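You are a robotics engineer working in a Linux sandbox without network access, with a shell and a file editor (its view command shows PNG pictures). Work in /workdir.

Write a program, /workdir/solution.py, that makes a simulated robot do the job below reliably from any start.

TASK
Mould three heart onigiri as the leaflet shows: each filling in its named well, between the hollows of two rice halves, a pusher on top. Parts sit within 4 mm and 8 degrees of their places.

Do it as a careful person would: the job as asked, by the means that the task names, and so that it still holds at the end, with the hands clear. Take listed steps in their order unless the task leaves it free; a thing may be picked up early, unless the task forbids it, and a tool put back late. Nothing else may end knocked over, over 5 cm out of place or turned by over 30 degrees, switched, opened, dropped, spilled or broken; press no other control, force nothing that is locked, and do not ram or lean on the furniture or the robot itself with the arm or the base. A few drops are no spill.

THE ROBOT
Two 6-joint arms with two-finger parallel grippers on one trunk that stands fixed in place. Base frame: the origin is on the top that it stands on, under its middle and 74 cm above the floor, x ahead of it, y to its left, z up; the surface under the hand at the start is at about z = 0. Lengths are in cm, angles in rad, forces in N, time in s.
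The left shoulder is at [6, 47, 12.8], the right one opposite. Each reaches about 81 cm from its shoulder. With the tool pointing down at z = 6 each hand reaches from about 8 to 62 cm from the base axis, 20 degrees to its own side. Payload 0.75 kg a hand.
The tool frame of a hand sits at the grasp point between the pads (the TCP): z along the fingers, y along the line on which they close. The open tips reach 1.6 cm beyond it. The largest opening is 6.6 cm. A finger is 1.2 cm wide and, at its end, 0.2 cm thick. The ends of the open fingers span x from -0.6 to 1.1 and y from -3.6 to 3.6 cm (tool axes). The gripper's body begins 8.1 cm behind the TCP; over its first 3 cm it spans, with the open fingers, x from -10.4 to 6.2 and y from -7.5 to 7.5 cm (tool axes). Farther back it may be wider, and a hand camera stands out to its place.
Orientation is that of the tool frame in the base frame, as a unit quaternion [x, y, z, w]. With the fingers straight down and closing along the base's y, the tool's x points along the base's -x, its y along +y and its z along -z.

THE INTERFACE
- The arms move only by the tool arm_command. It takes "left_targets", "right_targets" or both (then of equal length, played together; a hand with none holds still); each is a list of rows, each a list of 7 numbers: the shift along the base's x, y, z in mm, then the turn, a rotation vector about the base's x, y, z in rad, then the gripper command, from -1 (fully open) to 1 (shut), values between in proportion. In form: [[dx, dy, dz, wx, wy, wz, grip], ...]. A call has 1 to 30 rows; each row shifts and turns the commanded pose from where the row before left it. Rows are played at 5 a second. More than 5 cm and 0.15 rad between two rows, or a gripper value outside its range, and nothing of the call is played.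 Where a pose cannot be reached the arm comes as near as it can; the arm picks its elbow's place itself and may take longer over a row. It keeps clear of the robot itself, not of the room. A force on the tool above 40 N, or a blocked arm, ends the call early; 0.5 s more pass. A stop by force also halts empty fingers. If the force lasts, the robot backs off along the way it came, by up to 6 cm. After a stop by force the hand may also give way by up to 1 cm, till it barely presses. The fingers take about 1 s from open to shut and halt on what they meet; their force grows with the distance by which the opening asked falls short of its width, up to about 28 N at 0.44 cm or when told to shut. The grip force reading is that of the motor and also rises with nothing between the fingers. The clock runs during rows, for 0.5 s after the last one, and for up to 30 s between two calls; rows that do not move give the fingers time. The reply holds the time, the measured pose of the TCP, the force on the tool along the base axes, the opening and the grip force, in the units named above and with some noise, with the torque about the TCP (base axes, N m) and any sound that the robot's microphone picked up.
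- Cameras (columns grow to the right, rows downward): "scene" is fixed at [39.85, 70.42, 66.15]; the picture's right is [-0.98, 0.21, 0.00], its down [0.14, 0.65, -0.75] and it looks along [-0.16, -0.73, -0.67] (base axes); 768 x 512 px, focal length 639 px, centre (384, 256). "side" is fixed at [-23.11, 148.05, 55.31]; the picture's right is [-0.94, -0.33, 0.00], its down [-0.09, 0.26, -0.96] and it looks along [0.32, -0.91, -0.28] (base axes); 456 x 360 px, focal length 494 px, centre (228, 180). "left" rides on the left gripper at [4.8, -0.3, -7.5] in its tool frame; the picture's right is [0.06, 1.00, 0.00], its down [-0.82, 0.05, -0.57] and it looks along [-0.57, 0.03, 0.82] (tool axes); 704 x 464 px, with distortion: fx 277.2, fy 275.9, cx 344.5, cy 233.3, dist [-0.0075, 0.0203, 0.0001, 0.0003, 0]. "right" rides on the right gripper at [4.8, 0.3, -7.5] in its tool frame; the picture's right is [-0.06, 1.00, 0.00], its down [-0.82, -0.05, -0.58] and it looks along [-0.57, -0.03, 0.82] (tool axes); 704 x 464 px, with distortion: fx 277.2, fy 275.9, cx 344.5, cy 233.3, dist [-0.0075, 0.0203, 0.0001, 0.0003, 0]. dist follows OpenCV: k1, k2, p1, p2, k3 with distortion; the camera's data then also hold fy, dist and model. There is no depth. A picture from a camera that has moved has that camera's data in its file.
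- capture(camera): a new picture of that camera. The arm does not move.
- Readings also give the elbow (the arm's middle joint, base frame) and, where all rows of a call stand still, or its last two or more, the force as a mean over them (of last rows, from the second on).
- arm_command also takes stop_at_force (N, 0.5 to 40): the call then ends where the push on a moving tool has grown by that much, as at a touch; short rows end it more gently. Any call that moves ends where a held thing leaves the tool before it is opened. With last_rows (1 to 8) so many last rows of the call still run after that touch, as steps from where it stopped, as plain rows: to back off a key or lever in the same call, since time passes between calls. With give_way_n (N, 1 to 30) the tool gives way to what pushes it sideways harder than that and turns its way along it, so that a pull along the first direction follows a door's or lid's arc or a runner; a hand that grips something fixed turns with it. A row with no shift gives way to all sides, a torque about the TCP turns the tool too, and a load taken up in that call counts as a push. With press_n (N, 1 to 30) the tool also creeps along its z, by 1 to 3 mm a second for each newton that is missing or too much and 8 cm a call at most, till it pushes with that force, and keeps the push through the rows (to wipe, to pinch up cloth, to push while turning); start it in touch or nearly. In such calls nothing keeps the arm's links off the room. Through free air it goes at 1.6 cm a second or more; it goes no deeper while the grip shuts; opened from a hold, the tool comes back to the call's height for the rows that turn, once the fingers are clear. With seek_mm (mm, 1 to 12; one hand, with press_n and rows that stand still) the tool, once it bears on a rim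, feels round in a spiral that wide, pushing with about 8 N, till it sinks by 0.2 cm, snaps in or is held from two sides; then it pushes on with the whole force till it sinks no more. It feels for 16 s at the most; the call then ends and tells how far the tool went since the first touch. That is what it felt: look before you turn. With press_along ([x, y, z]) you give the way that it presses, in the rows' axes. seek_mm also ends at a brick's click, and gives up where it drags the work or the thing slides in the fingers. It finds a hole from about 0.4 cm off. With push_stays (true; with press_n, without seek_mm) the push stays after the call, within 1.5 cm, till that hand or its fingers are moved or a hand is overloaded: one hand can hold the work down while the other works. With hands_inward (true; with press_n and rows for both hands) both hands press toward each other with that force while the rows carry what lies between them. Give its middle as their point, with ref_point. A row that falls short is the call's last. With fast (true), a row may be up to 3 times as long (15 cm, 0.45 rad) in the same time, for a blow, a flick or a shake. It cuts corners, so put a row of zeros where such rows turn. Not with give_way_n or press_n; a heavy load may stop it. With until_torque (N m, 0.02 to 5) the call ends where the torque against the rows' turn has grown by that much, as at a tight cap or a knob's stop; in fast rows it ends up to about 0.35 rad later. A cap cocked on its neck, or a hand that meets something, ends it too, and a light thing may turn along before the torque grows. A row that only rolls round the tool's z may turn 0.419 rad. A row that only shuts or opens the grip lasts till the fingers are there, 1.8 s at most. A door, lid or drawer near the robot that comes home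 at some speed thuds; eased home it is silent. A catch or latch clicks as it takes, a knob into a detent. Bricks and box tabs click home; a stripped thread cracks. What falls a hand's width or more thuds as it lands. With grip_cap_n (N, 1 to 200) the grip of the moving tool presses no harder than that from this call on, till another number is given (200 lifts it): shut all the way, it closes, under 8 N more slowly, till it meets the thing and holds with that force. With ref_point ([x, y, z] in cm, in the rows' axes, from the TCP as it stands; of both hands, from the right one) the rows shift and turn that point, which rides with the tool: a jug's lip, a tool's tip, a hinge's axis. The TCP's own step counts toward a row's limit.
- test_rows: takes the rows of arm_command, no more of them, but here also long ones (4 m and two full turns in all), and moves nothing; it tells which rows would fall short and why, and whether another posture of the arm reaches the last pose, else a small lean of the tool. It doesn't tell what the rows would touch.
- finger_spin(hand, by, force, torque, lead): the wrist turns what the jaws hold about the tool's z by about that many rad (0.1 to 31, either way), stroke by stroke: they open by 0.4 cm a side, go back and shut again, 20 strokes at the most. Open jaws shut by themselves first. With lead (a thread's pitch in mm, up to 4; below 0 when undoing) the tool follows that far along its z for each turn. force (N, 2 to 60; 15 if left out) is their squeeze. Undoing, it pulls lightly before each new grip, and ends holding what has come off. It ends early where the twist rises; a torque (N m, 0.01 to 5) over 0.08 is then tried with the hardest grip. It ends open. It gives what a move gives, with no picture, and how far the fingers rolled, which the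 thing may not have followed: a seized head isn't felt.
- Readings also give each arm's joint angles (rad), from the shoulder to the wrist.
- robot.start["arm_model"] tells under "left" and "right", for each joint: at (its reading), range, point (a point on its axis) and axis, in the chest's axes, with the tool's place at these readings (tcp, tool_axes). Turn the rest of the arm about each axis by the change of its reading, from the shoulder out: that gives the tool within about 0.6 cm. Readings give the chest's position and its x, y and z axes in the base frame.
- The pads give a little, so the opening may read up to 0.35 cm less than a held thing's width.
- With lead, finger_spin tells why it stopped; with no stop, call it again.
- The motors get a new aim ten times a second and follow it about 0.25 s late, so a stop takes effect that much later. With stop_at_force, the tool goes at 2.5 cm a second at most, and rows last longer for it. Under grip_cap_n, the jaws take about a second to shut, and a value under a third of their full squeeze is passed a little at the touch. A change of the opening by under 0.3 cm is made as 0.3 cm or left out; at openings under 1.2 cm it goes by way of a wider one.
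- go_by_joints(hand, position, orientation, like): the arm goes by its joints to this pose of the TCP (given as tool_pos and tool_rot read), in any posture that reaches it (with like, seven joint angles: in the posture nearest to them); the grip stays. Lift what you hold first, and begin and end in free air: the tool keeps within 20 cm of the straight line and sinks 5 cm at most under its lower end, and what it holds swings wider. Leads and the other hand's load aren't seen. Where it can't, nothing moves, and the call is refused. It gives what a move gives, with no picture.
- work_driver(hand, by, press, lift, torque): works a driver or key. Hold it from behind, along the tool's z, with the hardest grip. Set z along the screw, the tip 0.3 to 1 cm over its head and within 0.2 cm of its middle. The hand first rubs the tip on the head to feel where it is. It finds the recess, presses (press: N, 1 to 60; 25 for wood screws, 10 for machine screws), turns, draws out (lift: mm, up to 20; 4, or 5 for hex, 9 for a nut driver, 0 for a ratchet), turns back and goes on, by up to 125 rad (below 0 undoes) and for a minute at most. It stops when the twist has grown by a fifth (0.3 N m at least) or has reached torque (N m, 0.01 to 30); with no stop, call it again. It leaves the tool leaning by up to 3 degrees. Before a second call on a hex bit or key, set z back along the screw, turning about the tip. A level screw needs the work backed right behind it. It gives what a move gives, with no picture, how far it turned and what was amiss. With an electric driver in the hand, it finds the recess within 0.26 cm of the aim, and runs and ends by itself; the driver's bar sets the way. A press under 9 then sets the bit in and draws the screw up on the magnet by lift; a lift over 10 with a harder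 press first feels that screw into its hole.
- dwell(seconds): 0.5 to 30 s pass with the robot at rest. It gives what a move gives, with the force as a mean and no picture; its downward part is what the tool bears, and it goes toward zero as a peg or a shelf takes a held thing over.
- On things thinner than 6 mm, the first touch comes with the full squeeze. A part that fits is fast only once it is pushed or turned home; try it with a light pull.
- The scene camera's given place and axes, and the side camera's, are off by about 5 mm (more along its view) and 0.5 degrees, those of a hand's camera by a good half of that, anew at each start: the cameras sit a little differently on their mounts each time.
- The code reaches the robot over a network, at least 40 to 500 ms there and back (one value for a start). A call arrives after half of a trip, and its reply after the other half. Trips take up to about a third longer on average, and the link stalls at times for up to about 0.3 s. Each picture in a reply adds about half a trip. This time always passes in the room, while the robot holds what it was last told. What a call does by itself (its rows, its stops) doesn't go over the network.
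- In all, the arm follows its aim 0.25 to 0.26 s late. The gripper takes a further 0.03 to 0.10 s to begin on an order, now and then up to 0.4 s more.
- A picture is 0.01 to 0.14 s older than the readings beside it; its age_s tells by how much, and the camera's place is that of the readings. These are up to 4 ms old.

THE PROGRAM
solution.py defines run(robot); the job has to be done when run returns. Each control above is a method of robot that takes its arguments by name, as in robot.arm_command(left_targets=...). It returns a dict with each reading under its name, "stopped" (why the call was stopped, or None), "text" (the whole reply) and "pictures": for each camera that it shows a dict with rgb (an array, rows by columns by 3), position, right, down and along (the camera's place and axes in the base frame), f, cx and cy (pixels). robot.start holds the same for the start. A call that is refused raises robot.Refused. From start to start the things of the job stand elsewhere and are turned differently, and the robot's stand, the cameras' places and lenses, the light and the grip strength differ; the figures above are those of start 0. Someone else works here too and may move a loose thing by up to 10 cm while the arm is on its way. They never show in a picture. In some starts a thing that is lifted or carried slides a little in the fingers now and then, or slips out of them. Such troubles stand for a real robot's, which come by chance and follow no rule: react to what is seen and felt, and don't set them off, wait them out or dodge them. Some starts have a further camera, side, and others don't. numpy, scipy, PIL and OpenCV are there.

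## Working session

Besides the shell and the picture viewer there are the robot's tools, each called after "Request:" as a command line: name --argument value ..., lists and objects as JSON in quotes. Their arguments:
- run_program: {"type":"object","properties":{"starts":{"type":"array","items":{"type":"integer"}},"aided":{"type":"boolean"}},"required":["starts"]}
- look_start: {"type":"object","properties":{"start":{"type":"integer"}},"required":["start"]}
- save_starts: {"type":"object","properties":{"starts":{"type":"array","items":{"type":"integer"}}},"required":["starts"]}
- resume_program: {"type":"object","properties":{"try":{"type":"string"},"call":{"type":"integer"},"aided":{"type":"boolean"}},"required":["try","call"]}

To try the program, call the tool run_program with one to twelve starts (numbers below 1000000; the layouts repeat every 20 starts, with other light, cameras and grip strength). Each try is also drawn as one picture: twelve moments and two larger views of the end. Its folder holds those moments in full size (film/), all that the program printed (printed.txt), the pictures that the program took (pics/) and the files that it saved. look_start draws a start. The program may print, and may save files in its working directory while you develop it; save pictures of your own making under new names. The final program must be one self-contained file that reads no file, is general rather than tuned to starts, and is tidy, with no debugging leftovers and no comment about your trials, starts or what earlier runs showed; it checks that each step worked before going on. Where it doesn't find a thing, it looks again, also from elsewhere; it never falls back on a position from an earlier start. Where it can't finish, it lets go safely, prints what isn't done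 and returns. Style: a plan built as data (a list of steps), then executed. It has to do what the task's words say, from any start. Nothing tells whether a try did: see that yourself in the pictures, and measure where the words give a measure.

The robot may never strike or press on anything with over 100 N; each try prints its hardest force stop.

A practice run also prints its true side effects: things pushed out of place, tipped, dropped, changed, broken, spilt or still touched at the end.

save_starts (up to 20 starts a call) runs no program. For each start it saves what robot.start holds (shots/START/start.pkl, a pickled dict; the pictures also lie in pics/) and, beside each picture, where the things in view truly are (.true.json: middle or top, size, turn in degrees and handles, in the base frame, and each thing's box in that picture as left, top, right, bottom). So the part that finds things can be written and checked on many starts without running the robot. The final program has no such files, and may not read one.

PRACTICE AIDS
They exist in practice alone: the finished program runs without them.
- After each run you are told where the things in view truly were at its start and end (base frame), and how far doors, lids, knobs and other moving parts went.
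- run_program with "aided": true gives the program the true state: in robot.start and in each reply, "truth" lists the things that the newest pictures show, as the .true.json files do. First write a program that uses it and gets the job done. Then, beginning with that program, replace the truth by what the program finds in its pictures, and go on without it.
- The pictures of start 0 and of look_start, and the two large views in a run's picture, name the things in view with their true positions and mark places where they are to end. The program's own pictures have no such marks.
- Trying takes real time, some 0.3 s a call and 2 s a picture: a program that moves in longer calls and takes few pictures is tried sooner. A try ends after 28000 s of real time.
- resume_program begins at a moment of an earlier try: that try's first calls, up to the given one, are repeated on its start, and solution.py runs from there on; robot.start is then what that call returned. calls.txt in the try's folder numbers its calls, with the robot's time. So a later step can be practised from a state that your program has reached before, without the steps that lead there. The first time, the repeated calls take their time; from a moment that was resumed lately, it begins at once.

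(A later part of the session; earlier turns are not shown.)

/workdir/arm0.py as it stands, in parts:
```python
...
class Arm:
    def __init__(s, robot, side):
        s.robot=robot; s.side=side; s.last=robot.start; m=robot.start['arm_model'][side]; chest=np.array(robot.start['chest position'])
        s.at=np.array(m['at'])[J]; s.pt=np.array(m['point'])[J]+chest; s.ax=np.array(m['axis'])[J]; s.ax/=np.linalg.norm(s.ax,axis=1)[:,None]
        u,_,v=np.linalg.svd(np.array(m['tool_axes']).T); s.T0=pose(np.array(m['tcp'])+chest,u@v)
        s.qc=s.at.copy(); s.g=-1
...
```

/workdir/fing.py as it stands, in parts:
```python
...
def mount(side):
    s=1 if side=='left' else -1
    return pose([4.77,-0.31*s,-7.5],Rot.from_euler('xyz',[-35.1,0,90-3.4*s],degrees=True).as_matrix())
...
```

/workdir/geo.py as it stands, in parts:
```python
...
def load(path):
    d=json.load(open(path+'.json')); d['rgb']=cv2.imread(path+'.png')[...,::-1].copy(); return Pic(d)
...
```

View /workdir/tmp/a.png

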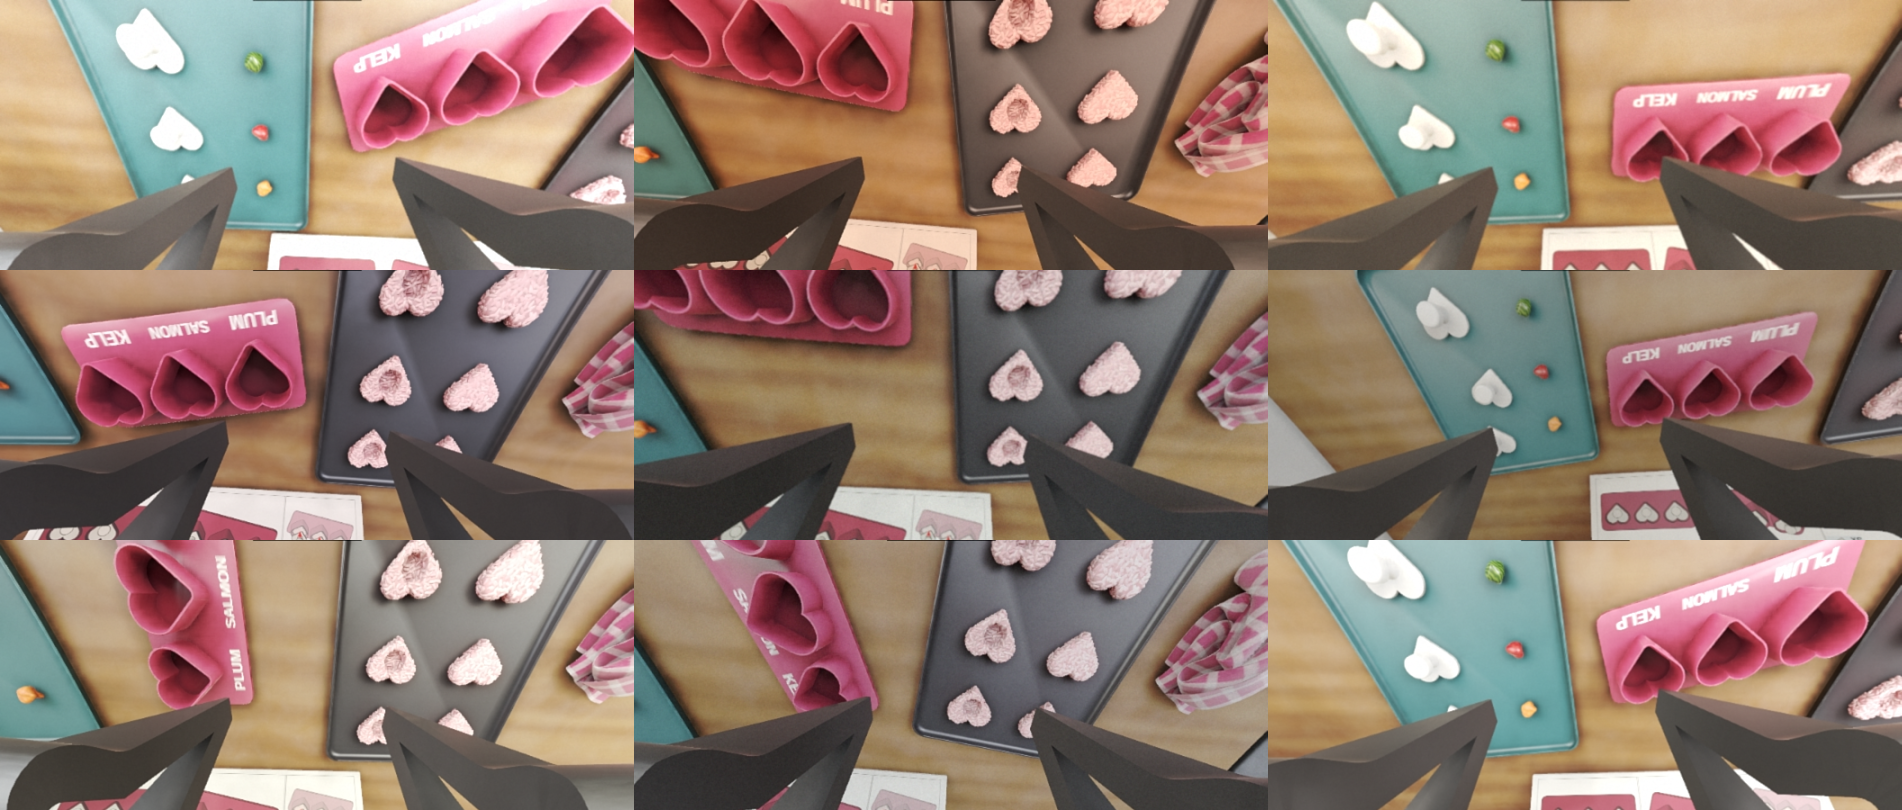

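```bash
mkdir -p /workdir/src; cd /workdir/src; cat > a_geometry.py <<'EOF'
"""Mould three heart onigiri: lower rice halves, fillings, upper rice halves, pushers.

Lengths are in cm and angles in rad unless a name says degrees. Poses are 4 x 4 matrices.
"""
from collections import namedtuple

import cv2
import numpy as np
from scipy.spatial.transform import Rotation

X, Y, Z = np.eye(3)
deg = np.radians


# ---------------------------------------------------------------- geometry

def frame(origin=(0, 0, 0), axes=None):
    pose = np.eye(4)
    pose[:3, 3] = origin
    if axes is not None:
        pose[:3, :3] = axes
    return pose


def turn(vector):
    return cv2.Rodrigues(np.asarray(vector, float))[0]


def upright(x, y, z, yaw):
    return frame((x, y, z), turn(Z * yaw))


def inverse(pose):
    return frame(-pose[:3, 3] @ pose[:3, :3], pose[:3, :3].T)


def apply(pose, points):
    return np.asarray(points) @ pose[:3, :3].T + pose[:3, 3]


def gap(goal, pose):
    """The shift and the rotation vector, in base axes, that take pose to goal."""
    spin = Rotation.from_matrix(goal[:3, :3] @ pose[:3, :3].T).as_rotvec()
    return np.r_[goal[:3, 3] - pose[:3, 3], spin]


def moved(pose, step):
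    return frame(pose[:3, 3] + step[:3], turn(step[3:]) @ pose[:3, :3])


def raised(pose, height):
    return frame(Z * height) @ pose


def yaw_of(pose):
    return np.arctan2(pose[1, 0] - pose[0, 1], pose[0, 0] + pose[1, 1])


def tilt_of(pose):
    return np.arccos(np.clip(pose[2, 2], -1, 1))


def length(vectors):
    return np.linalg.norm(vectors, axis=-1)


def unit(vectors):
    return vectors / np.maximum(length(vectors), 1e-9)[..., None]


def angle_about(axis, start, end):
    start, end = start - axis * (axis @ start), end - axis * (axis @ end)
    return np.arctan2(axis @ np.cross(start, end), start @ end)


def angle_between(a, b):
    return np.arccos(np.clip(unit(a) @ unit(b), -1, 1))


def wrapped(angle):
    return (angle + np.pi) % (2 * np.pi) - np.pi


def depth_inside(hull_of, points):
    """How far each 2D point lies inside the convex hull of others; below 0 outside."""
    hull = cv2.convexHull(np.float32(hull_of))[:, 0]
    sides = unit(np.roll(hull, -1, axis=0) - hull)
    inward = np.c_[-sides[:, 1], sides[:, 0]]
    return (points @ inward.T - (hull * inward).sum(1)).min(1)

EOF
cat > b_shapes.py <<'EOF'

# ---------------------------------------------------------------- the things and their shapes

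def arc(start, end, count):
    angles = start + (end - start) * (np.arange(count) + 0.5) / count
    return np.c_[np.cos(angles), np.sin(angles), np.zeros(count)]


def circle(radius, y=0.0, count=36):
    normals = arc(0, 2 * np.pi, count)
    return normals * radius + Y * y, normals


def rounded_box(width, depth, radius):
    points, normals = [], []
    for k in range(4):
        a, b = (width / 2, depth / 2) if k % 2 == 0 else (depth / 2, width / 2)
        side = X * a + Y * np.linspace(radius - b, b - radius, int(3 * b))[:, None]
        corner = arc(0, np.pi / 2, 5)
        quarter = turn(Z * k * np.pi / 2)
        points.append(np.vstack([side, [a - radius, b - radius, 0] + radius * corner]) @ quarter.T)
        normals.append(np.vstack([np.tile(X, (len(side), 1)), corner]) @ quarter.T)
    return np.vstack(points), np.vstack(normals)


LOBE, LOBE_RADIUS = np.array([1.24, 0.95, 0]), 1.5
POINT, POINT_RADIUS = np.array([0, -2.11, 0]), 0.33
FLANK = (np.arctan2(*(LOBE - POINT)[1::-1]) - np.pi / 2
         - np.arcsin((LOBE_RADIUS - POINT_RADIUS) / length(LOBE - POINT)))


def heart(grow=0.0, centre=(0, 0, 0)):
    """Points and outward normals of the heart, its lobes towards +y, grown all round."""
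    big, small = LOBE_RADIUS + grow, POINT_RADIUS + grow
    point, flank = arc(-np.pi / 2, FLANK, 2), arc(FLANK, FLANK, 13)
    lobe = arc(FLANK, np.pi - np.arccos(LOBE[0] / big) - 0.1, 18)
    straight = np.linspace(POINT + small * flank[0], LOBE + big * flank[0], len(flank))
    points = np.vstack([POINT + small * point, straight, LOBE + big * lobe])
    normals = np.vstack([point, flank, lobe])
    mirror = np.array([-1, 1, 1])
    return (np.vstack([points, points[::-1] * mirror]) + centre,
            np.vstack([normals, normals[::-1] * mirror]))


class Contour:
    """An outline swept through rings of (growth, height), and the cue that shows its edge."""

    def __init__(self, outline, rings, cue):
        points, self.normals = outline
        self.rings = np.array([points + grow * self.normals + Z * z for grow, z in rings])
        self.cue = cue


Shape = namedtuple("Shape", "contours radius height")

TRAY_FLOOR, WELL_FLOOR, RIM = 0.4, 1.2, 5.1
RICE_HEIGHT, HOLLOW_DEPTH = 1.6, 0.8
WELLS = {name: np.array([7.38 * k, 0.77, 0])
         for k, name in enumerate(("plum", "salmon", "kelp"), start=-1)}
MOUTH = 0.38

MOULD = Shape([Contour(rounded_box(23.2, 10.4, 1.4), [(0, 0), (0, 0.95)], "pink")]
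              + [Contour(heart(MOUTH, at), [(0, RIM)], "lip") for at in WELLS.values()]
              + [Contour(heart(MOUTH, at), [(0.1, WELL_FLOOR), (0.05, RIM)], None)
                 for at in WELLS.values()], 8.0, RIM)
TRAY = Shape([Contour(rounded_box(23.0, 28.0, 1.8), [(0, 1.15)], "cool")], 12.0, 1.3)
RICE = Shape([Contour(heart(), [(0, 0.2), (0, 1.4)], "pale")], 2.4, RICE_HEIGHT)
PUSHER = Shape([Contour(heart(), [(0, 0.05), (0, 0.4)], "pale"),
                Contour(circle(1.3), [(0, 2.4), (0, 3.5)], "pale"),
                Contour(circle(0.75), [(0, 0.4), (0, 2.4)], None)], 2.4, 3.6)
FILLING = Shape([Contour(circle(0.85), [(-0.3, 0.1), (0, 0.5), (0, 1.0), (-0.35, 1.5)], "warm")],
                0.85, 1.6)


class Thing:
    """Something on the table; the origin of its pose lies under its middle."""

    def __init__(self, name, shape, pose):
        self.name, self.shape, self.pose = name, shape, pose
        self.support, self.shown = 0.0, 0.0

    def __str__(self):
        return self.name

    @property
    def at(self):
        return self.pose[:3, 3]

EOF
cat > c_vision.py <<'EOF'

# ---------------------------------------------------------------- pictures

FINGER_EDGES = np.array([[[1.70, 2.50, -3.05], [0.83, 0.17, 1.80]],
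                         [[0.83, 0.00, 1.80], [-0.22, 0.00, 1.80]],
                         [[-0.22, 0.00, 1.80], [-2.48, 0.66, -4.32]]])
FINGER_BODY = np.array([[1.7, 2.5, -3.05], [0.83, 0.17, 1.8], [0.83, 0, 1.8], [-0.22, 0, 1.8],
                        [-3.0, 0.8, -5.7], [1.5, 0.9, -7.0], [1.8, 6.0, -6.0], [2.35, 3.0, -4.1]])
EDGE_CONTRAST = 0.03


def sample(image, pixels):
    flat = np.float32(pixels).reshape(len(pixels), -1, 2)
    values = cv2.remap(image, flat, None, cv2.INTER_LINEAR, borderMode=cv2.BORDER_REPLICATE)
    return values.reshape(pixels.shape[:-1] + image.shape[2:])


def camera_pose(picture):
    axes = np.array([picture["right"], picture["down"], picture["along"]], float).T
    return frame(picture["position"], Rotation.from_matrix(axes).as_matrix())


def peaks(response, offsets):
    """The best offset of each row, the nearer ones preferred, and its response."""
    nearness = 1 - 0.4 * (offsets / offsets[-1]) ** 2
    k = np.clip((response * nearness).argmax(1), 1, len(offsets) - 2)
    a, b, c = (response[np.arange(len(k)), k + i] for i in (-1, 0, 1))
    fraction = np.clip(0.5 * (a - c) / np.minimum(a - 2 * b + c, -1e-6), -1, 1)
    return offsets[k] + fraction * (offsets[1] - offsets[0]), b


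class View:
    """One picture of a hand's camera, with the best estimate of where that hand truly was."""

    def __init__(self, picture, tool, mount, opening):
        self.rgb = cv2.GaussianBlur(np.float32(picture["rgb"]), (0, 0), 0.8)
        self.focal = np.array([picture["f"], picture.get("fy", picture["f"])])
        self.centre = np.array([picture["cx"], picture["cy"]])
        self.lens = np.array(picture.get("dist", np.zeros(5)), float)
        self.tool, self.mount, self.opening = tool, mount, opening
        r, g, b = np.log(self.rgb + 20).transpose(2, 0, 1)
        self.cues = {"pale": self.rgb.min(2) / 160, "pink": b - g, "cool": b - r, "warm": r - b,
                     "lip": g}
        self.fields = {}
        self.clear = self.clear_of_fingers()

    @property
    def camera(self):
        return self.tool @ self.mount

    def pixels(self, points):
        local = apply(inverse(self.camera), points)
        flat = np.clip(local[..., :2] / np.maximum(local[..., 2:], 0.2), -6, 6)
        x, y = flat[..., 0], flat[..., 1]
        k1, k2, p1, p2, k3 = self.lens
        r2 = np.minimum(x * x + y * y, 3.0)
        radial = 1 + r2 * (k1 + r2 * (k2 + r2 * k3))
        bent = np.stack([x * radial + 2 * p1 * x * y + p2 * (r2 + 2 * x * x),
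                         y * radial + 2 * p2 * x * y + p1 * (r2 + 2 * y * y)], -1)
        return bent * self.focal + self.centre

    def slopes(self, points, normals):
        """Pixels along each picture normal for a cm of each point along the base axes."""
        base = self.pixels(points)
        return np.stack([((self.pixels(points + 0.01 * axis) - base) * normals).sum(1) / 0.01
                         for axis in (X, Y, Z)], 1)

    def finger(self, points, sign):
        return apply(self.tool, (points + Y * self.opening / 2) * [1, sign, 1])

    def clear_of_fingers(self):
        """For each pixel, its distance from the fingers and from the picture's border."""
        free = np.zeros(self.rgb.shape[:2], np.uint8)
        free[2:-1, 1:-1] = 1
        for sign in (-1, 1):
            cv2.fillPoly(free, [np.int32(self.pixels(self.finger(FINGER_BODY, sign)))], 0)
        return cv2.distanceTransform(free, cv2.DIST_L2, 3)

    def find_mount(self):
        """Corrects the camera's place on the hand by the fingers' edges; returns the support."""
        along = np.linspace(0.1, 0.9, 24)[:, None]
        lines = [self.finger(edge, sign) for sign in (-1, 1) for edge in FINGER_EDGES]
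        points = np.vstack([a + (b - a) * along for a, b in lines])
        ahead = np.vstack([a + (b - a) * (along + 0.01) for a, b in lines])
        normals = unit(self.pixels(ahead) - self.pixels(points))[:, ::-1] * [1, -1]
        tone = np.log(self.rgb + 20)

        def contrast(pixels, across):
            return length(sample(tone, pixels + 1.5 * across) - sample(tone, pixels - 1.5 * across))

        def shift_camera(shift):
            self.mount = frame(shift @ self.tool[:3, :3]) @ self.mount

        grid = np.stack(np.meshgrid(*[np.linspace(-0.84, 0.84, 15)] * 3), -1).reshape(-1, 3)
        scores = np.minimum(contrast(self.pixels(points - grid[:, None]), normals), 0.4).sum(1)
        shift_camera(grid[scores.argmax()])
        for reach in (4, 3, 2, 2):
            offsets = np.arange(-reach, reach + 0.1, 0.5)
            profile = self.pixels(points)[:, None] + offsets[:, None] * normals[:, None]
            misses, strength = peaks(contrast(profile, normals[:, None]), offsets)
            weights = np.sqrt(np.minimum(strength, 0.5) / (1 + (3 * misses / reach) ** 2))
            slopes = self.slopes(points, normals) * weights[:, None]
            shift_camera(-np.linalg.lstsq(slopes, misses * weights, rcond=None)[0])
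        self.clear = self.clear_of_fingers()
        return np.mean((abs(misses) < 1) & (strength > 0.2))

    def silhouette(self, contour, pose):
        """The contour's outermost points in the picture, and their outward normals there."""
        rings = apply(pose, contour.rings)
        pixels = self.pixels(rings)
        outward = contour.normals @ pose[:3, :3].T
        tangent = self.pixels(rings[-1] + 0.01 * np.cross(pose[:3, 2], outward)) - pixels[-1]
        normals = unit(tangent)[:, ::-1] * [-1, 1]
        ring, index = (pixels * normals).sum(-1).argmax(0), np.arange(len(normals))
        return rings[ring, index], normals

    def solids(self, things):
        """What may hide other things: each contour's pixels and its top."""
        solids = []
        for thing in things:
            for contour in thing.shape.contours:
                if contour.cue in ("pale", "warm", None):
                    rings = apply(thing.pose, contour.rings)
                    solids.append((contour, thing, self.pixels(rings).reshape(-1, 2),
                                   rings[-1, :, 2].mean()))
        return solids

    def outline(self, thing, solids, margin=4):
        """The thing's edge points that nothing hides, as (cue, points, normals) by contour."""
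        parts, total = [], 0
        for contour in thing.shape.contours:
            if contour.cue is None:
                continue
            points, normals = self.silhouette(contour, thing.pose)
            pixels = self.pixels(points)
            shown = sample(self.clear, pixels) > margin
            total += len(shown)
            for other, owner, hull, top in solids:
                below = shown & (points[:, 2] < top - 0.2)
                if other is not contour or owner is not thing:
                    if below.any():
                        shown &= ~below | (depth_inside(hull, pixels) < -margin)
            for other in thing.shape.contours:
                if other.cue == contour.cue == "pale" and other is not contour:
                    hull = self.pixels(apply(thing.pose, other.rings)).reshape(-1, 2)
                    shown &= depth_inside(hull, pixels) < -margin
            if shown.any():
                parts.append((contour.cue, points[shown], normals[shown]))
        thing.shown = sum(len(points) for _, points, _ in parts) / total
        return parts

    def edges(self, cue, points, normals, reach):
        """How far along its normal each point's edge lies, and whether there is one."""
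        offsets = np.arange(-reach - 2.5, reach + 2.6, 0.5)
        profile = self.pixels(points)[:, None] + offsets[:, None] * normals[:, None]
        sideways = (normals[:, ::-1] * [1, -1])[:, None]
        values = sum(sample(self.cues[cue], profile + k * sideways) for k in (-1.5, 0, 1.5)) / 3
        if cue == "lip":
            response = values[:, 5:-5] - np.maximum(values[:, :-10], values[:, 10:])
        else:
            response = values[:, 2:-8] - values[:, 8:-2]
        misses, strength = peaks(response, offsets[5:-5])
        return misses, strength > EDGE_CONTRAST * (1 if cue == "lip" else 2)

    def field(self, cue):
        """A blurred and levelled map of the cue's edges, to search in."""
        if cue not in self.fields:
            image = self.cues[cue]
            if cue == "lip":
                ridge = np.maximum(image - cv2.GaussianBlur(image, (0, 0), 2.5), 0)
                field = cv2.GaussianBlur(cv2.dilate(ridge / (ridge + 0.05), None), (0, 0), 1.5)
            else:
                soft = cv2.GaussianBlur(image, (0, 0), 2.0)
                slope = -np.dstack(np.gradient(soft)[::-1])
                field = slope / (length(slope)[..., None] + 0.03)
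            field[self.clear < 3] = 0
            self.fields[cue] = np.float32(field)
        return self.fields[cue]

    def search(self, thing, others, radius, yaws=(0.0,)):
        """Slides and turns the thing on its support to where its edges suit the picture best."""
        step = max(2.5 * length(thing.at - self.camera[:3, 3]) / self.focal[0], radius / 12)
        ticks = np.arange(-round(radius / step), round(radius / step) + 1) * step
        shifts = np.stack(np.meshgrid(ticks, ticks, [0]), -1).reshape(-1, 3)
        shifts = shifts[length(shifts) <= radius + step / 2]
        start, solids, best = thing.pose, self.solids(others), (-np.inf, thing.pose)
        for yaw in yaws:
            thing.pose = start @ upright(0, 0, 0, yaw)
            scores, count = np.zeros(len(shifts)), 10
            for cue, points, normals in self.outline(thing, solids + self.solids([thing]), 0):
                values = sample(self.field(cue), self.pixels(points[::2] + shifts[:, None]))
                scores += (values if cue == "lip" else (values * normals[::2]).sum(-1)).sum(1)
                count += values.shape[1]
            scores = scores / count - 0.03 * length(shifts) / radius
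            if scores.max() > best[0]:
                best = scores.max(), frame(shifts[scores.argmax()]) @ thing.pose
        score, thing.pose = best
        return score

    def fit(self, spreads, hand_spread, others=(), reaches=(8, 5, 3, 2.5)):
        """Fits things, and the hand's height and lean, to the edges in the picture.

        A spread tells how far each of the six coordinates may plausibly be off; 0 fixes it.
        """
        things = list(spreads)
        prior = [self.tool] + [thing.pose for thing in things]
        spread = np.concatenate([hand_spread] + list(spreads.values()))
        for reach in reaches:
            solids = self.solids(things + list(others))
            rows, misses, owners = [np.zeros((0, len(spread)))], [[]], [[]]
            for k, thing in enumerate(things, start=1):
                count = 0
                for cue, points, normals in self.outline(thing, solids):
                    miss, found = self.edges(cue, points, normals, reach)
                    count += len(found)
                    points, slopes = points[found], self.slopes(points, normals)[found]
                    row = np.zeros((len(points), len(spread)))
                    row[:, :6] = -np.c_[slopes, np.cross(points - self.tool[:3, 3], slopes)]
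                    row[:, 6 * k:6 * k + 6] = np.c_[slopes, np.cross(points - thing.at, slopes)]
                    rows.append(row * spread)
                    misses.append(miss[found])
                    owners.append(np.full(len(points), k))
                thing.support = 1 / max(count, 12)
            rows, misses, owners = np.vstack(rows), np.concatenate(misses), np.concatenate(owners)
            poses = [self.tool] + [thing.pose for thing in things]
            pull = np.concatenate([gap(*pair) for pair in zip(prior, poses)])
            pull = np.divide(pull, spread, out=np.zeros_like(pull), where=spread > 0)
            step = np.zeros(len(spread))
            for scale in (reach, reach / 2, reach / 3, reach / 3):
                weighted = rows.T / (1 + ((misses - rows @ step) / scale) ** 2) / 2
                step = np.linalg.solve(weighted @ rows + np.eye(len(step)), weighted @ misses + pull)
            close = abs(misses - rows @ step) < 1.8
            step = (step * spread).reshape(-1, 6)
            self.tool = moved(self.tool, step[0])
            for k, thing in enumerate(things, start=1):
                thing.pose = moved(thing.pose, step[k])
                thing.support *= np.sum(close & (owners == k))
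        variance = np.diag(np.linalg.inv(weighted @ rows + np.eye(len(spread))))
        return (np.sqrt(variance) * spread).reshape(-1, 6)

    def spots(self, cue, radius, height, bounds, count):
        """Places on the table where the cue stands out over a patch of about that radius."""
        pitch = max(0.2, radius / 10)
        xs, ys = (np.arange(low, high, pitch) for low, high in bounds)
        places = np.stack(np.meshgrid(xs, ys, [height]), -1)[:, :, 0]
        pixels = self.pixels(places)
        values, known = sample(self.cues[cue], pixels), np.float32(sample(self.clear, pixels) > 2)

        def mean(sigma):
            weight = cv2.GaussianBlur(known, (0, 0), sigma / pitch)
            return cv2.GaussianBlur(values * known, (0, 0), sigma / pitch) / (weight + 1e-4)

        strength = (mean(0.5 * radius) - mean(1.3 * radius)) * known
        size = 2 * int(radius / pitch) + 1
        top = (strength == cv2.dilate(strength, np.ones((size, size)))) & (strength > 0.02)
        return places[top][np.argsort(-strength[top])[:count]]

EOF
cd ..; cat > build.sh <<'EOF'
#!/bin/bash
cd /workdir; cat src/[a-y]_*.py > core.py
EOF
chmod +x build.sh; ./build.sh
cat > dev.py <<'EOF'
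import json,pickle,time
from core import *
import core
np.set_printoptions(precision=2,suppress=True,linewidth=200)
def nominal(side):
    s=1 if side=='left' else -1
    return frame([4.78,-0.3*s,-7.48],Rotation.from_euler('xyz',[-35.1,0,90-3.42*s],degrees=True).as_matrix())
def loadpic(path):
    d=json.load(open(path+'.json')); d['rgb']=cv2.imread(path+'.png')[...,::-1].copy(); return d
def mkview(pic,side,mount=None,opening=6.6):
    return View(pic,camera_pose(pic)@inverse(nominal(side)),nominal(side) if mount is None else mount,opening)
def shape_of(n): return MOULD if 'mould' in n else TRAY if 'tray' in n else RICE if 'rice' in n else PUSHER if 'pusher' in n else FILLING if 'filling' in n else None
def true_things(truth):
    out=[]
    for t in truth:
        s=shape_of(t['name'])
        if s is None: continue
        T=Thing(t['name'],s,upright(*t['centre'][:2],t['foot_top_z'][0],deg(t['yaw']-(180 if t['tilt']>90 else 0)))); T.flip=t['tilt']>90; T.true=T.pose.copy(); out.append(T)
    return out
def truth(s): return json.load(open(f'/workdir/shots/{s%20}/pics/000_scene.true.json'))['things']
def draw(v,things,k=2,fingers=False,pic=None):
    im=cv2.resize(np.uint8(np.clip(v.rgb if pic is None else pic['rgb'],0,255)),None,fx=k,fy=k,interpolation=cv2.INTER_CUBIC); sol=v.solids(things)
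    for t in things:
        for cue,P,N in v.outline(t,sol):
            for u in v.pixels(P): cv2.circle(im,tuple(int(round(x)) for x in (u+.5)*k-.5),1,(0,255,0) if t.support>0.5 else (0,0,255),-1)
    if fingers:
        for sg in (-1,1): cv2.polylines(im,[np.int32(v.pixels(v.finger(FINGER_BODY,sg))*k)],True,(255,255,0))
    return im
def save(name,rgb): cv2.imwrite('/workdir/tmp/'+name+'.png',np.ascontiguousarray(rgb[...,::-1]))
def grid(ims,cols):
    ims=list(ims)+[np.zeros_like(ims[0])]*(-len(ims)%cols)
    return np.vstack([np.hstack(ims[i:i+cols]) for i in range(0,len(ims),cols)])
EOF
python3 - <<'EOF'
from dev import *
M={}
for s in range(20):
    o=[]
    for side in ('left','right'):
        v=mkview(loadpic(f'shots/{s}/pics/000_{side}'),side); t=time.time(); sup=v.find_mount(); M[s,side]=v.mount
        o+=[v.mount[:3,3]-nominal(side)[:3,3],round(sup,2)]
    print(s,*o,round(time.time()-t,2))
print(np.mean([m[:3,3]-nominal(k[1])[:3,3] for k,m in M.items()],0))
pickle.dump(M,open('tmp/mounts.pkl','wb'))
ims=[]
for n,w in (('004_left',6.6),('027_left',6.6),('044_left',3.3),('051_left',0),('056_right',6.6),('063_right',6.6)):
    side=n[4:]; pic=loadpic('runs/002_start0/pics/'+n); v=mkview(pic,side,None,w); print(n,v.find_mount(),v.mount[:3,3]-nominal(side)[:3,3])
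    v=mkview(pic,side,M[0,side],w); T=true_things(truth(0)); t=time.time()
    for x in T:
        if v.outline(x,[]): v.search(x,[y for y in T if y is not x],1.2)
    sd=v.fit({x:np.array([1,1,0,0,0,.2*(x.shape is not FILLING)]) for x in T},np.array([0,0,1,.08,.08,0]),reaches=(16,12,8,5,3,2.5))
    print(time.time()-t,sd[0]*[1,1,1,57,57,57],[(x.name[:6],round(x.shown,1),round(float(x.support),2)) for x in T if x.shown>0])
    ims.append(draw(v,T,1,True))
save('a',grid(ims,2))
EOF
```

```text
0 [ 0.22  0.17 -0.54] 0.76 [ 0.19 -0.15 -0.02] 0.94 0.18
1 [-0.04  0.09 -0.12] 0.83 [-0.18 -0.18  0.31] 0.95 0.17
2 [-0.24  0.07  0.22] 0.91 [0.05 0.25 0.05] 0.9 0.1
3 [-0.28 -0.07  0.34] 0.91 [-0.15  0.13 -0.29] 0.9 0.2
4 [-0.38 -0.27  0.31] 0.84 [0.21 0.01 0.06] 0.9 0.09
5 [-0.25  0.2   0.61] 0.68 [-0.19 -0.13  0.33] 0.97 0.12
6 [ 0.25  0.12 -0.27] 0.89 [ 0.34 -0.06 -0.03] 0.98 0.08
7 [-0.42  0.09  0.26] 0.81 [-0.59 -0.21  0.29] 0.91 0.09
8 [-0.25  0.1   0.26] 0.84 [ 0.08  0.28 -0.02] 0.94 0.09
9 [0.14 0.22 0.65] 0.74 [-0.17  0.1  -0.  ] 0.85 0.14
10 [ 0.1  -0.31  0.13] 0.69 [-0.13  0.11 -0.11] 0.98 0.1
11 [-0.1   0.12  0.03] 0.89 [ 0.45 -0.01 -0.02] 0.72 0.11
12 [ 0.04 -0.08  0.16] 0.88 [-0.15  0.11 -0.35] 0.96 0.3
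13 [ 0.35  0.1  -0.41] 0.84 [ 0.25  0.44 -0.49] 0.94 0.27
14 [ 0.07  0.02 -0.08] 0.69 [-0.19 -0.18  0.18] 0.87 0.13
15 [0.28 0.2  0.15] 0.83 [-0.11  0.1  -0.15] 0.92 0.21
16 [-0.03  0.13 -0.13] 0.79 [ 0.15 -0.16 -0.39] 0.97 0.13
17 [ 0.01 -0.25  0.06] 0.78 [-0.3   0.    0.15] 0.93 0.23
18 [ 0.12 -0.25  0.2 ] 0.72 [ 0.09 -0.09 -0.21] 0.94 0.18
19 [ 0.22 -0.15  0.15] 0.76 [0.   0.01 0.35] 0.92 0.11
[-0.01  0.02  0.04]
004_left 0.8194444444444444 [ 0.21  0.16 -0.53]
0.5402567386627197 [0.   0.   0.04 0.1  0.24 0.  ] [('triple', 0.8, 0.85), ('rice h', 1.0, 0.91), ('rice h', 0.5, 0.94), ('plum f', 1.0, 1.0), ('rice h', 1.0, 0.97), ('rice h', 1.0, 0.95), ('heart ', 0.3, 1.0), ('rice h', 0.3, 1.0), ('kelp f', 1.0, 0.72), ('heart ', 0.2, 1.0), ('teal f', 0.1, 1.0), ('black ', 0.3, 1.0)]
027_left 0.6458333333333334 [ 0.22  0.17 -0.52]
0.23817729949951172 [0.   0.   0.04 0.31 0.34 0.  ] [('triple', 0.0, 0.25), ('rice h', 1.0, 1.0), ('rice h', 1.0, 0.86), ('rice h', 1.0, 1.0), ('rice h', 0.4, 1.0), ('black ', 0.4, 1.0)]
044_left 0.6388888888888888 [ 0.24  0.17 -0.55]
0.34693145751953125 [0.   0.   0.06 0.54 0.32 0.  ] [('triple', 0.1, 1.0), ('rice h', 0.4, 1.0), ('rice h', 0.5, 0.89), ('rice h', 1.0, 1.0), ('rice h', 1.0, 0.98), ('rice h', 0.6, 1.0), ('rice h', 0.2, 1.0), ('black ', 0.4, 1.0)]
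051_left 0.3125 [-0.17  0.21  0.61]
0.28691720962524414 [0.   0.   0.06 0.62 0.3  0.  ] [('triple', 0.1, 0.94), ('rice h', 0.4, 1.0), ('rice h', 0.5, 0.91), ('rice h', 1.0, 1.0), ('rice h', 1.0, 1.0), ('rice h', 0.0, 0.25), ('rice h', 0.1, 0.5), ('black ', 0.3, 1.0)]
056_right 0.9097222222222222 [ 0.19 -0.15 -0.03]
0.358917236328125 [0.   0.   0.05 0.3  0.38 0.  ] [('triple', 0.1, 0.97), ('plum f', 1.0, 0.92), ('salmon', 1.0, 0.69), ('heart ', 0.6, 0.86), ('heart ', 0.0, 0.33), ('teal f', 0.4, 0.89)]
063_right 0.9236111111111112 [ 0.19 -0.15 -0.02]
0.38637232780456543 [0.   0.   0.04 0.22 0.31 0.  ] [('triple', 0.1, 0.6), ('plum f', 1.0, 0.86), ('heart ', 0.5, 0.88), ('salmon', 1.0, 0.56), ('heart ', 0.3, 0.77), ('kelp f', 1.0, 0.67), ('heart ', 0.2, 1.0), ('teal f', 0.4, 1.0)]
```

View /workdir/tmp/a.png

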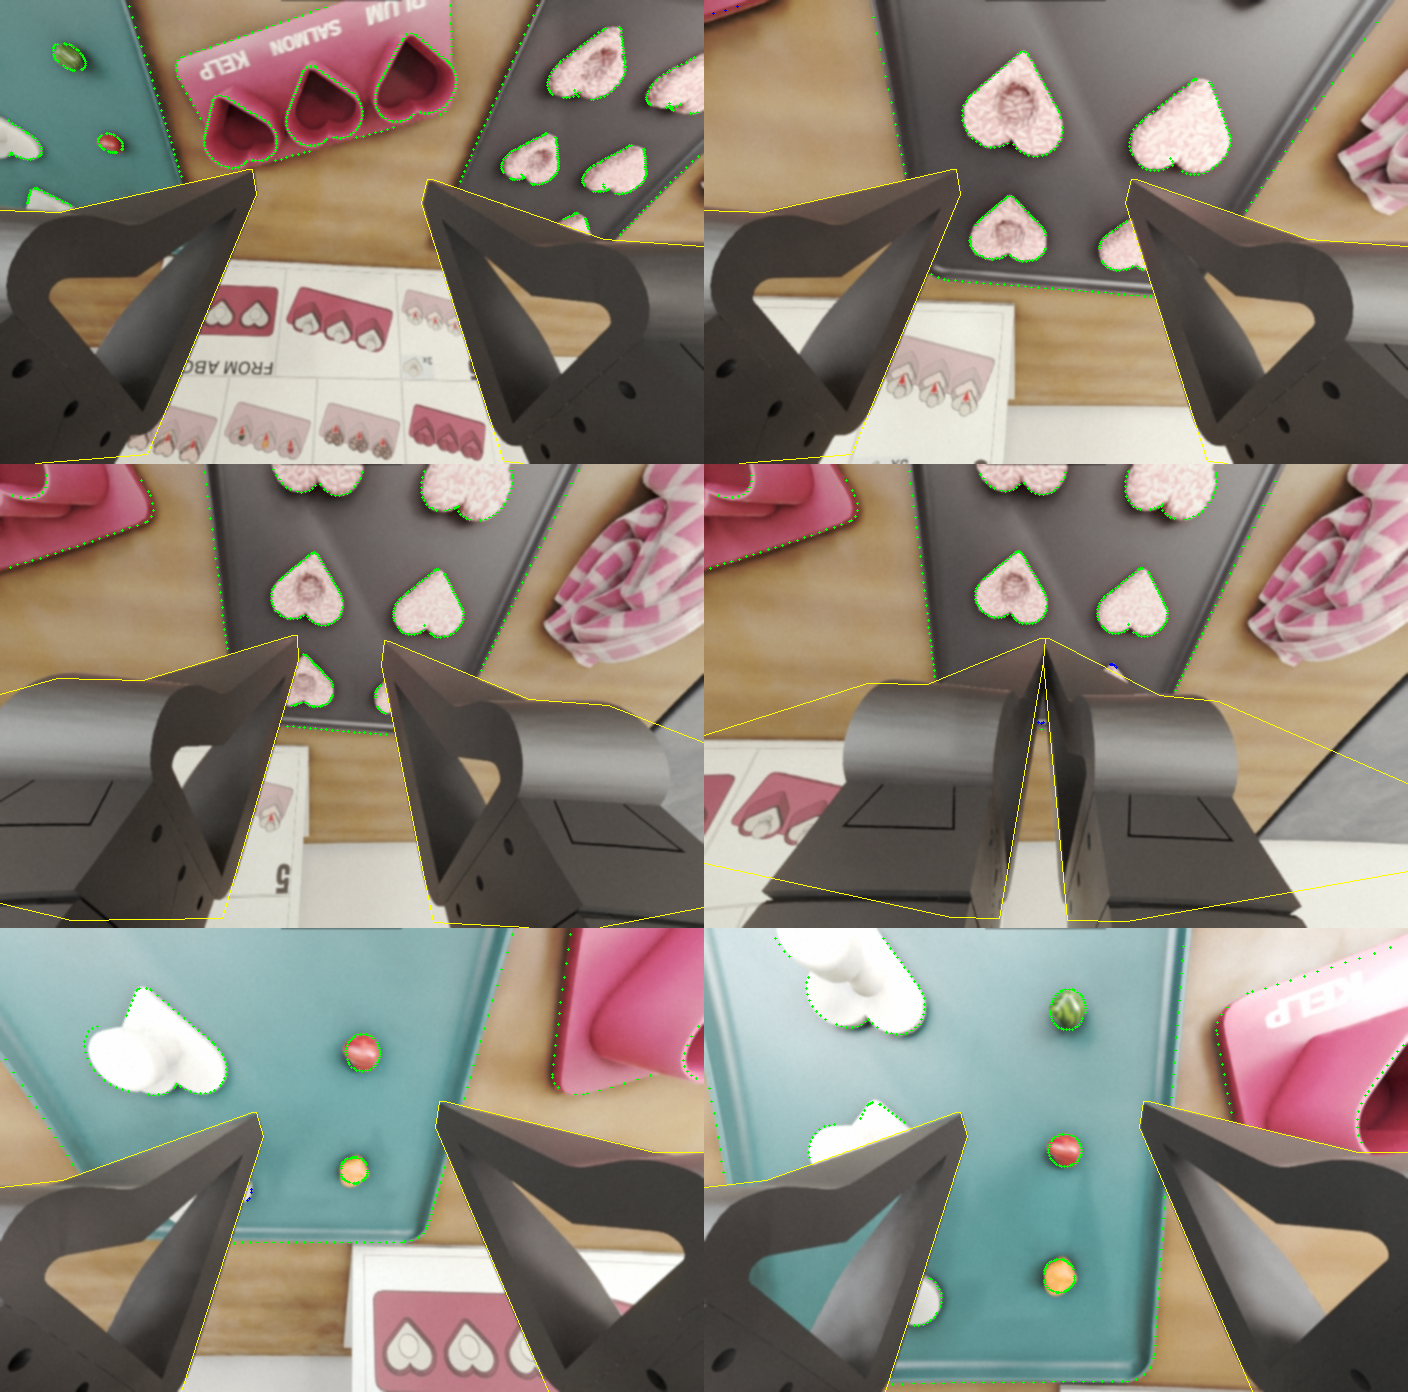

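```bash
cd /workdir && ls && cat build.sh && wc -l src/* *.py && cat src/a_geometry.py src/b_shapes.py
```

```text
arm0.py
build.sh
core.py
dev.py
fing.py
geo.py
kin.py
mfit.py
mont.py
pics
runs
shots
solution.py
src
start0
tmp
#!/bin/bash
cd /workdir; cat src/[a-y]_*.py > core.py
   90 src/a_geometry.py
   88 src/b_shapes.py
  257 src/c_vision.py
   60 arm0.py
  435 core.py
   32 dev.py
   42 fing.py
   30 geo.py
   19 kin.py
  100 mfit.py
   13 mont.py
   85 solution.py
 1251 total
"""Mould three heart onigiri: lower rice halves, fillings, upper rice halves, pushers.

Lengths are in cm and angles in rad unless a name says degrees. Poses are 4 x 4 matrices.
"""
from collections import namedtuple

import cv2
import numpy as np
from scipy.spatial.transform import Rotation

X, Y, Z = np.eye(3)
deg = np.radians


# ---------------------------------------------------------------- geometry

def frame(origin=(0, 0, 0), axes=None):
    pose = np.eye(4)
    pose[:3, 3] = origin
    if axes is not None:
        pose[:3, :3] = axes
    return pose


def turn(vector):
    return cv2.Rodrigues(np.asarray(vector, float))[0]


def upright(x, y, z, yaw):
    return frame((x, y, z), turn(Z * yaw))


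def inverse(pose):
    return frame(-pose[:3, 3] @ pose[:3, :3], pose[:3, :3].T)


def apply(pose, points):
    return np.asarray(points) @ pose[:3, :3].T + pose[:3, 3]


def gap(goal, pose):
    """The shift and the rotation vector, in base axes, that take pose to goal."""
    spin = Rotation.from_matrix(goal[:3, :3] @ pose[:3, :3].T).as_rotvec()
    return np.r_[goal[:3, 3] - pose[:3, 3], spin]


def moved(pose, step):
    return frame(pose[:3, 3] + step[:3], turn(step[3:]) @ pose[:3, :3])


def raised(pose, height):
    return frame(Z * height) @ pose


def yaw_of(pose):
    return np.arctan2(pose[1, 0] - pose[0, 1], pose[0, 0] + pose[1, 1])


def tilt_of(pose):
    return np.arccos(np.clip(pose[2, 2], -1, 1))


def length(vectors):
    return np.linalg.norm(vectors, axis=-1)


def unit(vectors):
    return vectors / np.maximum(length(vectors), 1e-9)[..., None]


def angle_about(axis, start, end):
    start, end = start - axis * (axis @ start), end - axis * (axis @ end)
    return np.arctan2(axis @ np.cross(start, end), start @ end)


def angle_between(a, b):
    return np.arccos(np.clip(unit(a) @ unit(b), -1, 1))


def wrapped(angle):
    return (angle + np.pi) % (2 * np.pi) - np.pi


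def depth_inside(hull_of, points):
    """How far each 2D point lies inside the convex hull of others; below 0 outside."""
    hull = cv2.convexHull(np.float32(hull_of))[:, 0]
    sides = unit(np.roll(hull, -1, axis=0) - hull)
    inward = np.c_[-sides[:, 1], sides[:, 0]]
    return (points @ inward.T - (hull * inward).sum(1)).min(1)


# ---------------------------------------------------------------- the things and their shapes

def arc(start, end, count):
    angles = start + (end - start) * (np.arange(count) + 0.5) / count
    return np.c_[np.cos(angles), np.sin(angles), np.zeros(count)]


def circle(radius, y=0.0, count=36):
    normals = arc(0, 2 * np.pi, count)
    return normals * radius + Y * y, normals


def rounded_box(width, depth, radius):
    points, normals = [], []
    for k in range(4):
        a, b = (width / 2, depth / 2) if k % 2 == 0 else (depth / 2, width / 2)
        side = X * a + Y * np.linspace(radius - b, b - radius, int(3 * b))[:, None]
        corner = arc(0, np.pi / 2, 5)
        quarter = turn(Z * k * np.pi / 2)
        points.append(np.vstack([side, [a - radius, b - radius, 0] + radius * corner]) @ quarter.T)
        normals.append(np.vstack([np.tile(X, (len(side), 1)), corner]) @ quarter.T)
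    return np.vstack(points), np.vstack(normals)


LOBE, LOBE_RADIUS = np.array([1.24, 0.95, 0]), 1.5
POINT, POINT_RADIUS = np.array([0, -2.11, 0]), 0.33
FLANK = (np.arctan2(*(LOBE - POINT)[1::-1]) - np.pi / 2
         - np.arcsin((LOBE_RADIUS - POINT_RADIUS) / length(LOBE - POINT)))


def heart(grow=0.0, centre=(0, 0, 0)):
    """Points and outward normals of the heart, its lobes towards +y, grown all round."""
    big, small = LOBE_RADIUS + grow, POINT_RADIUS + grow
    point, flank = arc(-np.pi / 2, FLANK, 2), arc(FLANK, FLANK, 13)
    lobe = arc(FLANK, np.pi - np.arccos(LOBE[0] / big) - 0.1, 18)
    straight = np.linspace(POINT + small * flank[0], LOBE + big * flank[0], len(flank))
    points = np.vstack([POINT + small * point, straight, LOBE + big * lobe])
    normals = np.vstack([point, flank, lobe])
    mirror = np.array([-1, 1, 1])
    return (np.vstack([points, points[::-1] * mirror]) + centre,
            np.vstack([normals, normals[::-1] * mirror]))


class Contour:
    """An outline swept through rings of (growth, height), and the cue that shows its edge."""

    def __init__(self, outline, rings, cue):
        points, self.normals = outline
        self.rings = np.array([points + grow * self.normals + Z * z for grow, z in rings])
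        self.cue = cue


Shape = namedtuple("Shape", "contours radius height")

TRAY_FLOOR, WELL_FLOOR, RIM = 0.4, 1.2, 5.1
RICE_HEIGHT, HOLLOW_DEPTH = 1.6, 0.8
WELLS = {name: np.array([7.38 * k, 0.77, 0])
         for k, name in enumerate(("plum", "salmon", "kelp"), start=-1)}
MOUTH = 0.38

MOULD = Shape([Contour(rounded_box(23.2, 10.4, 1.4), [(0, 0), (0, 0.95)], "pink")]
              + [Contour(heart(MOUTH, at), [(0, RIM)], "lip") for at in WELLS.values()]
              + [Contour(heart(MOUTH, at), [(0.1, WELL_FLOOR), (0.05, RIM)], None)
                 for at in WELLS.values()], 8.0, RIM)
TRAY = Shape([Contour(rounded_box(23.0, 28.0, 1.8), [(0, 1.15)], "cool")], 12.0, 1.3)
RICE = Shape([Contour(heart(), [(0, 0.2), (0, 1.4)], "pale")], 2.4, RICE_HEIGHT)
PUSHER = Shape([Contour(heart(), [(0, 0.05), (0, 0.4)], "pale"),
                Contour(circle(1.3), [(0, 2.4), (0, 3.5)], "pale"),
                Contour(circle(0.75), [(0, 0.4), (0, 2.4)], None)], 2.4, 3.6)
FILLING = Shape([Contour(circle(0.85), [(-0.3, 0.1), (0, 0.5), (0, 1.0), (-0.35, 1.5)], "warm")],
                0.85, 1.6)


class Thing:
    """Something on the table; the origin of its pose lies under its middle."""

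    def __init__(self, name, shape, pose):
        self.name, self.shape, self.pose = name, shape, pose
        self.support, self.shown = 0.0, 0.0

    def __str__(self):
        return self.name

    @property
    def at(self):
        return self.pose[:3, 3]
```

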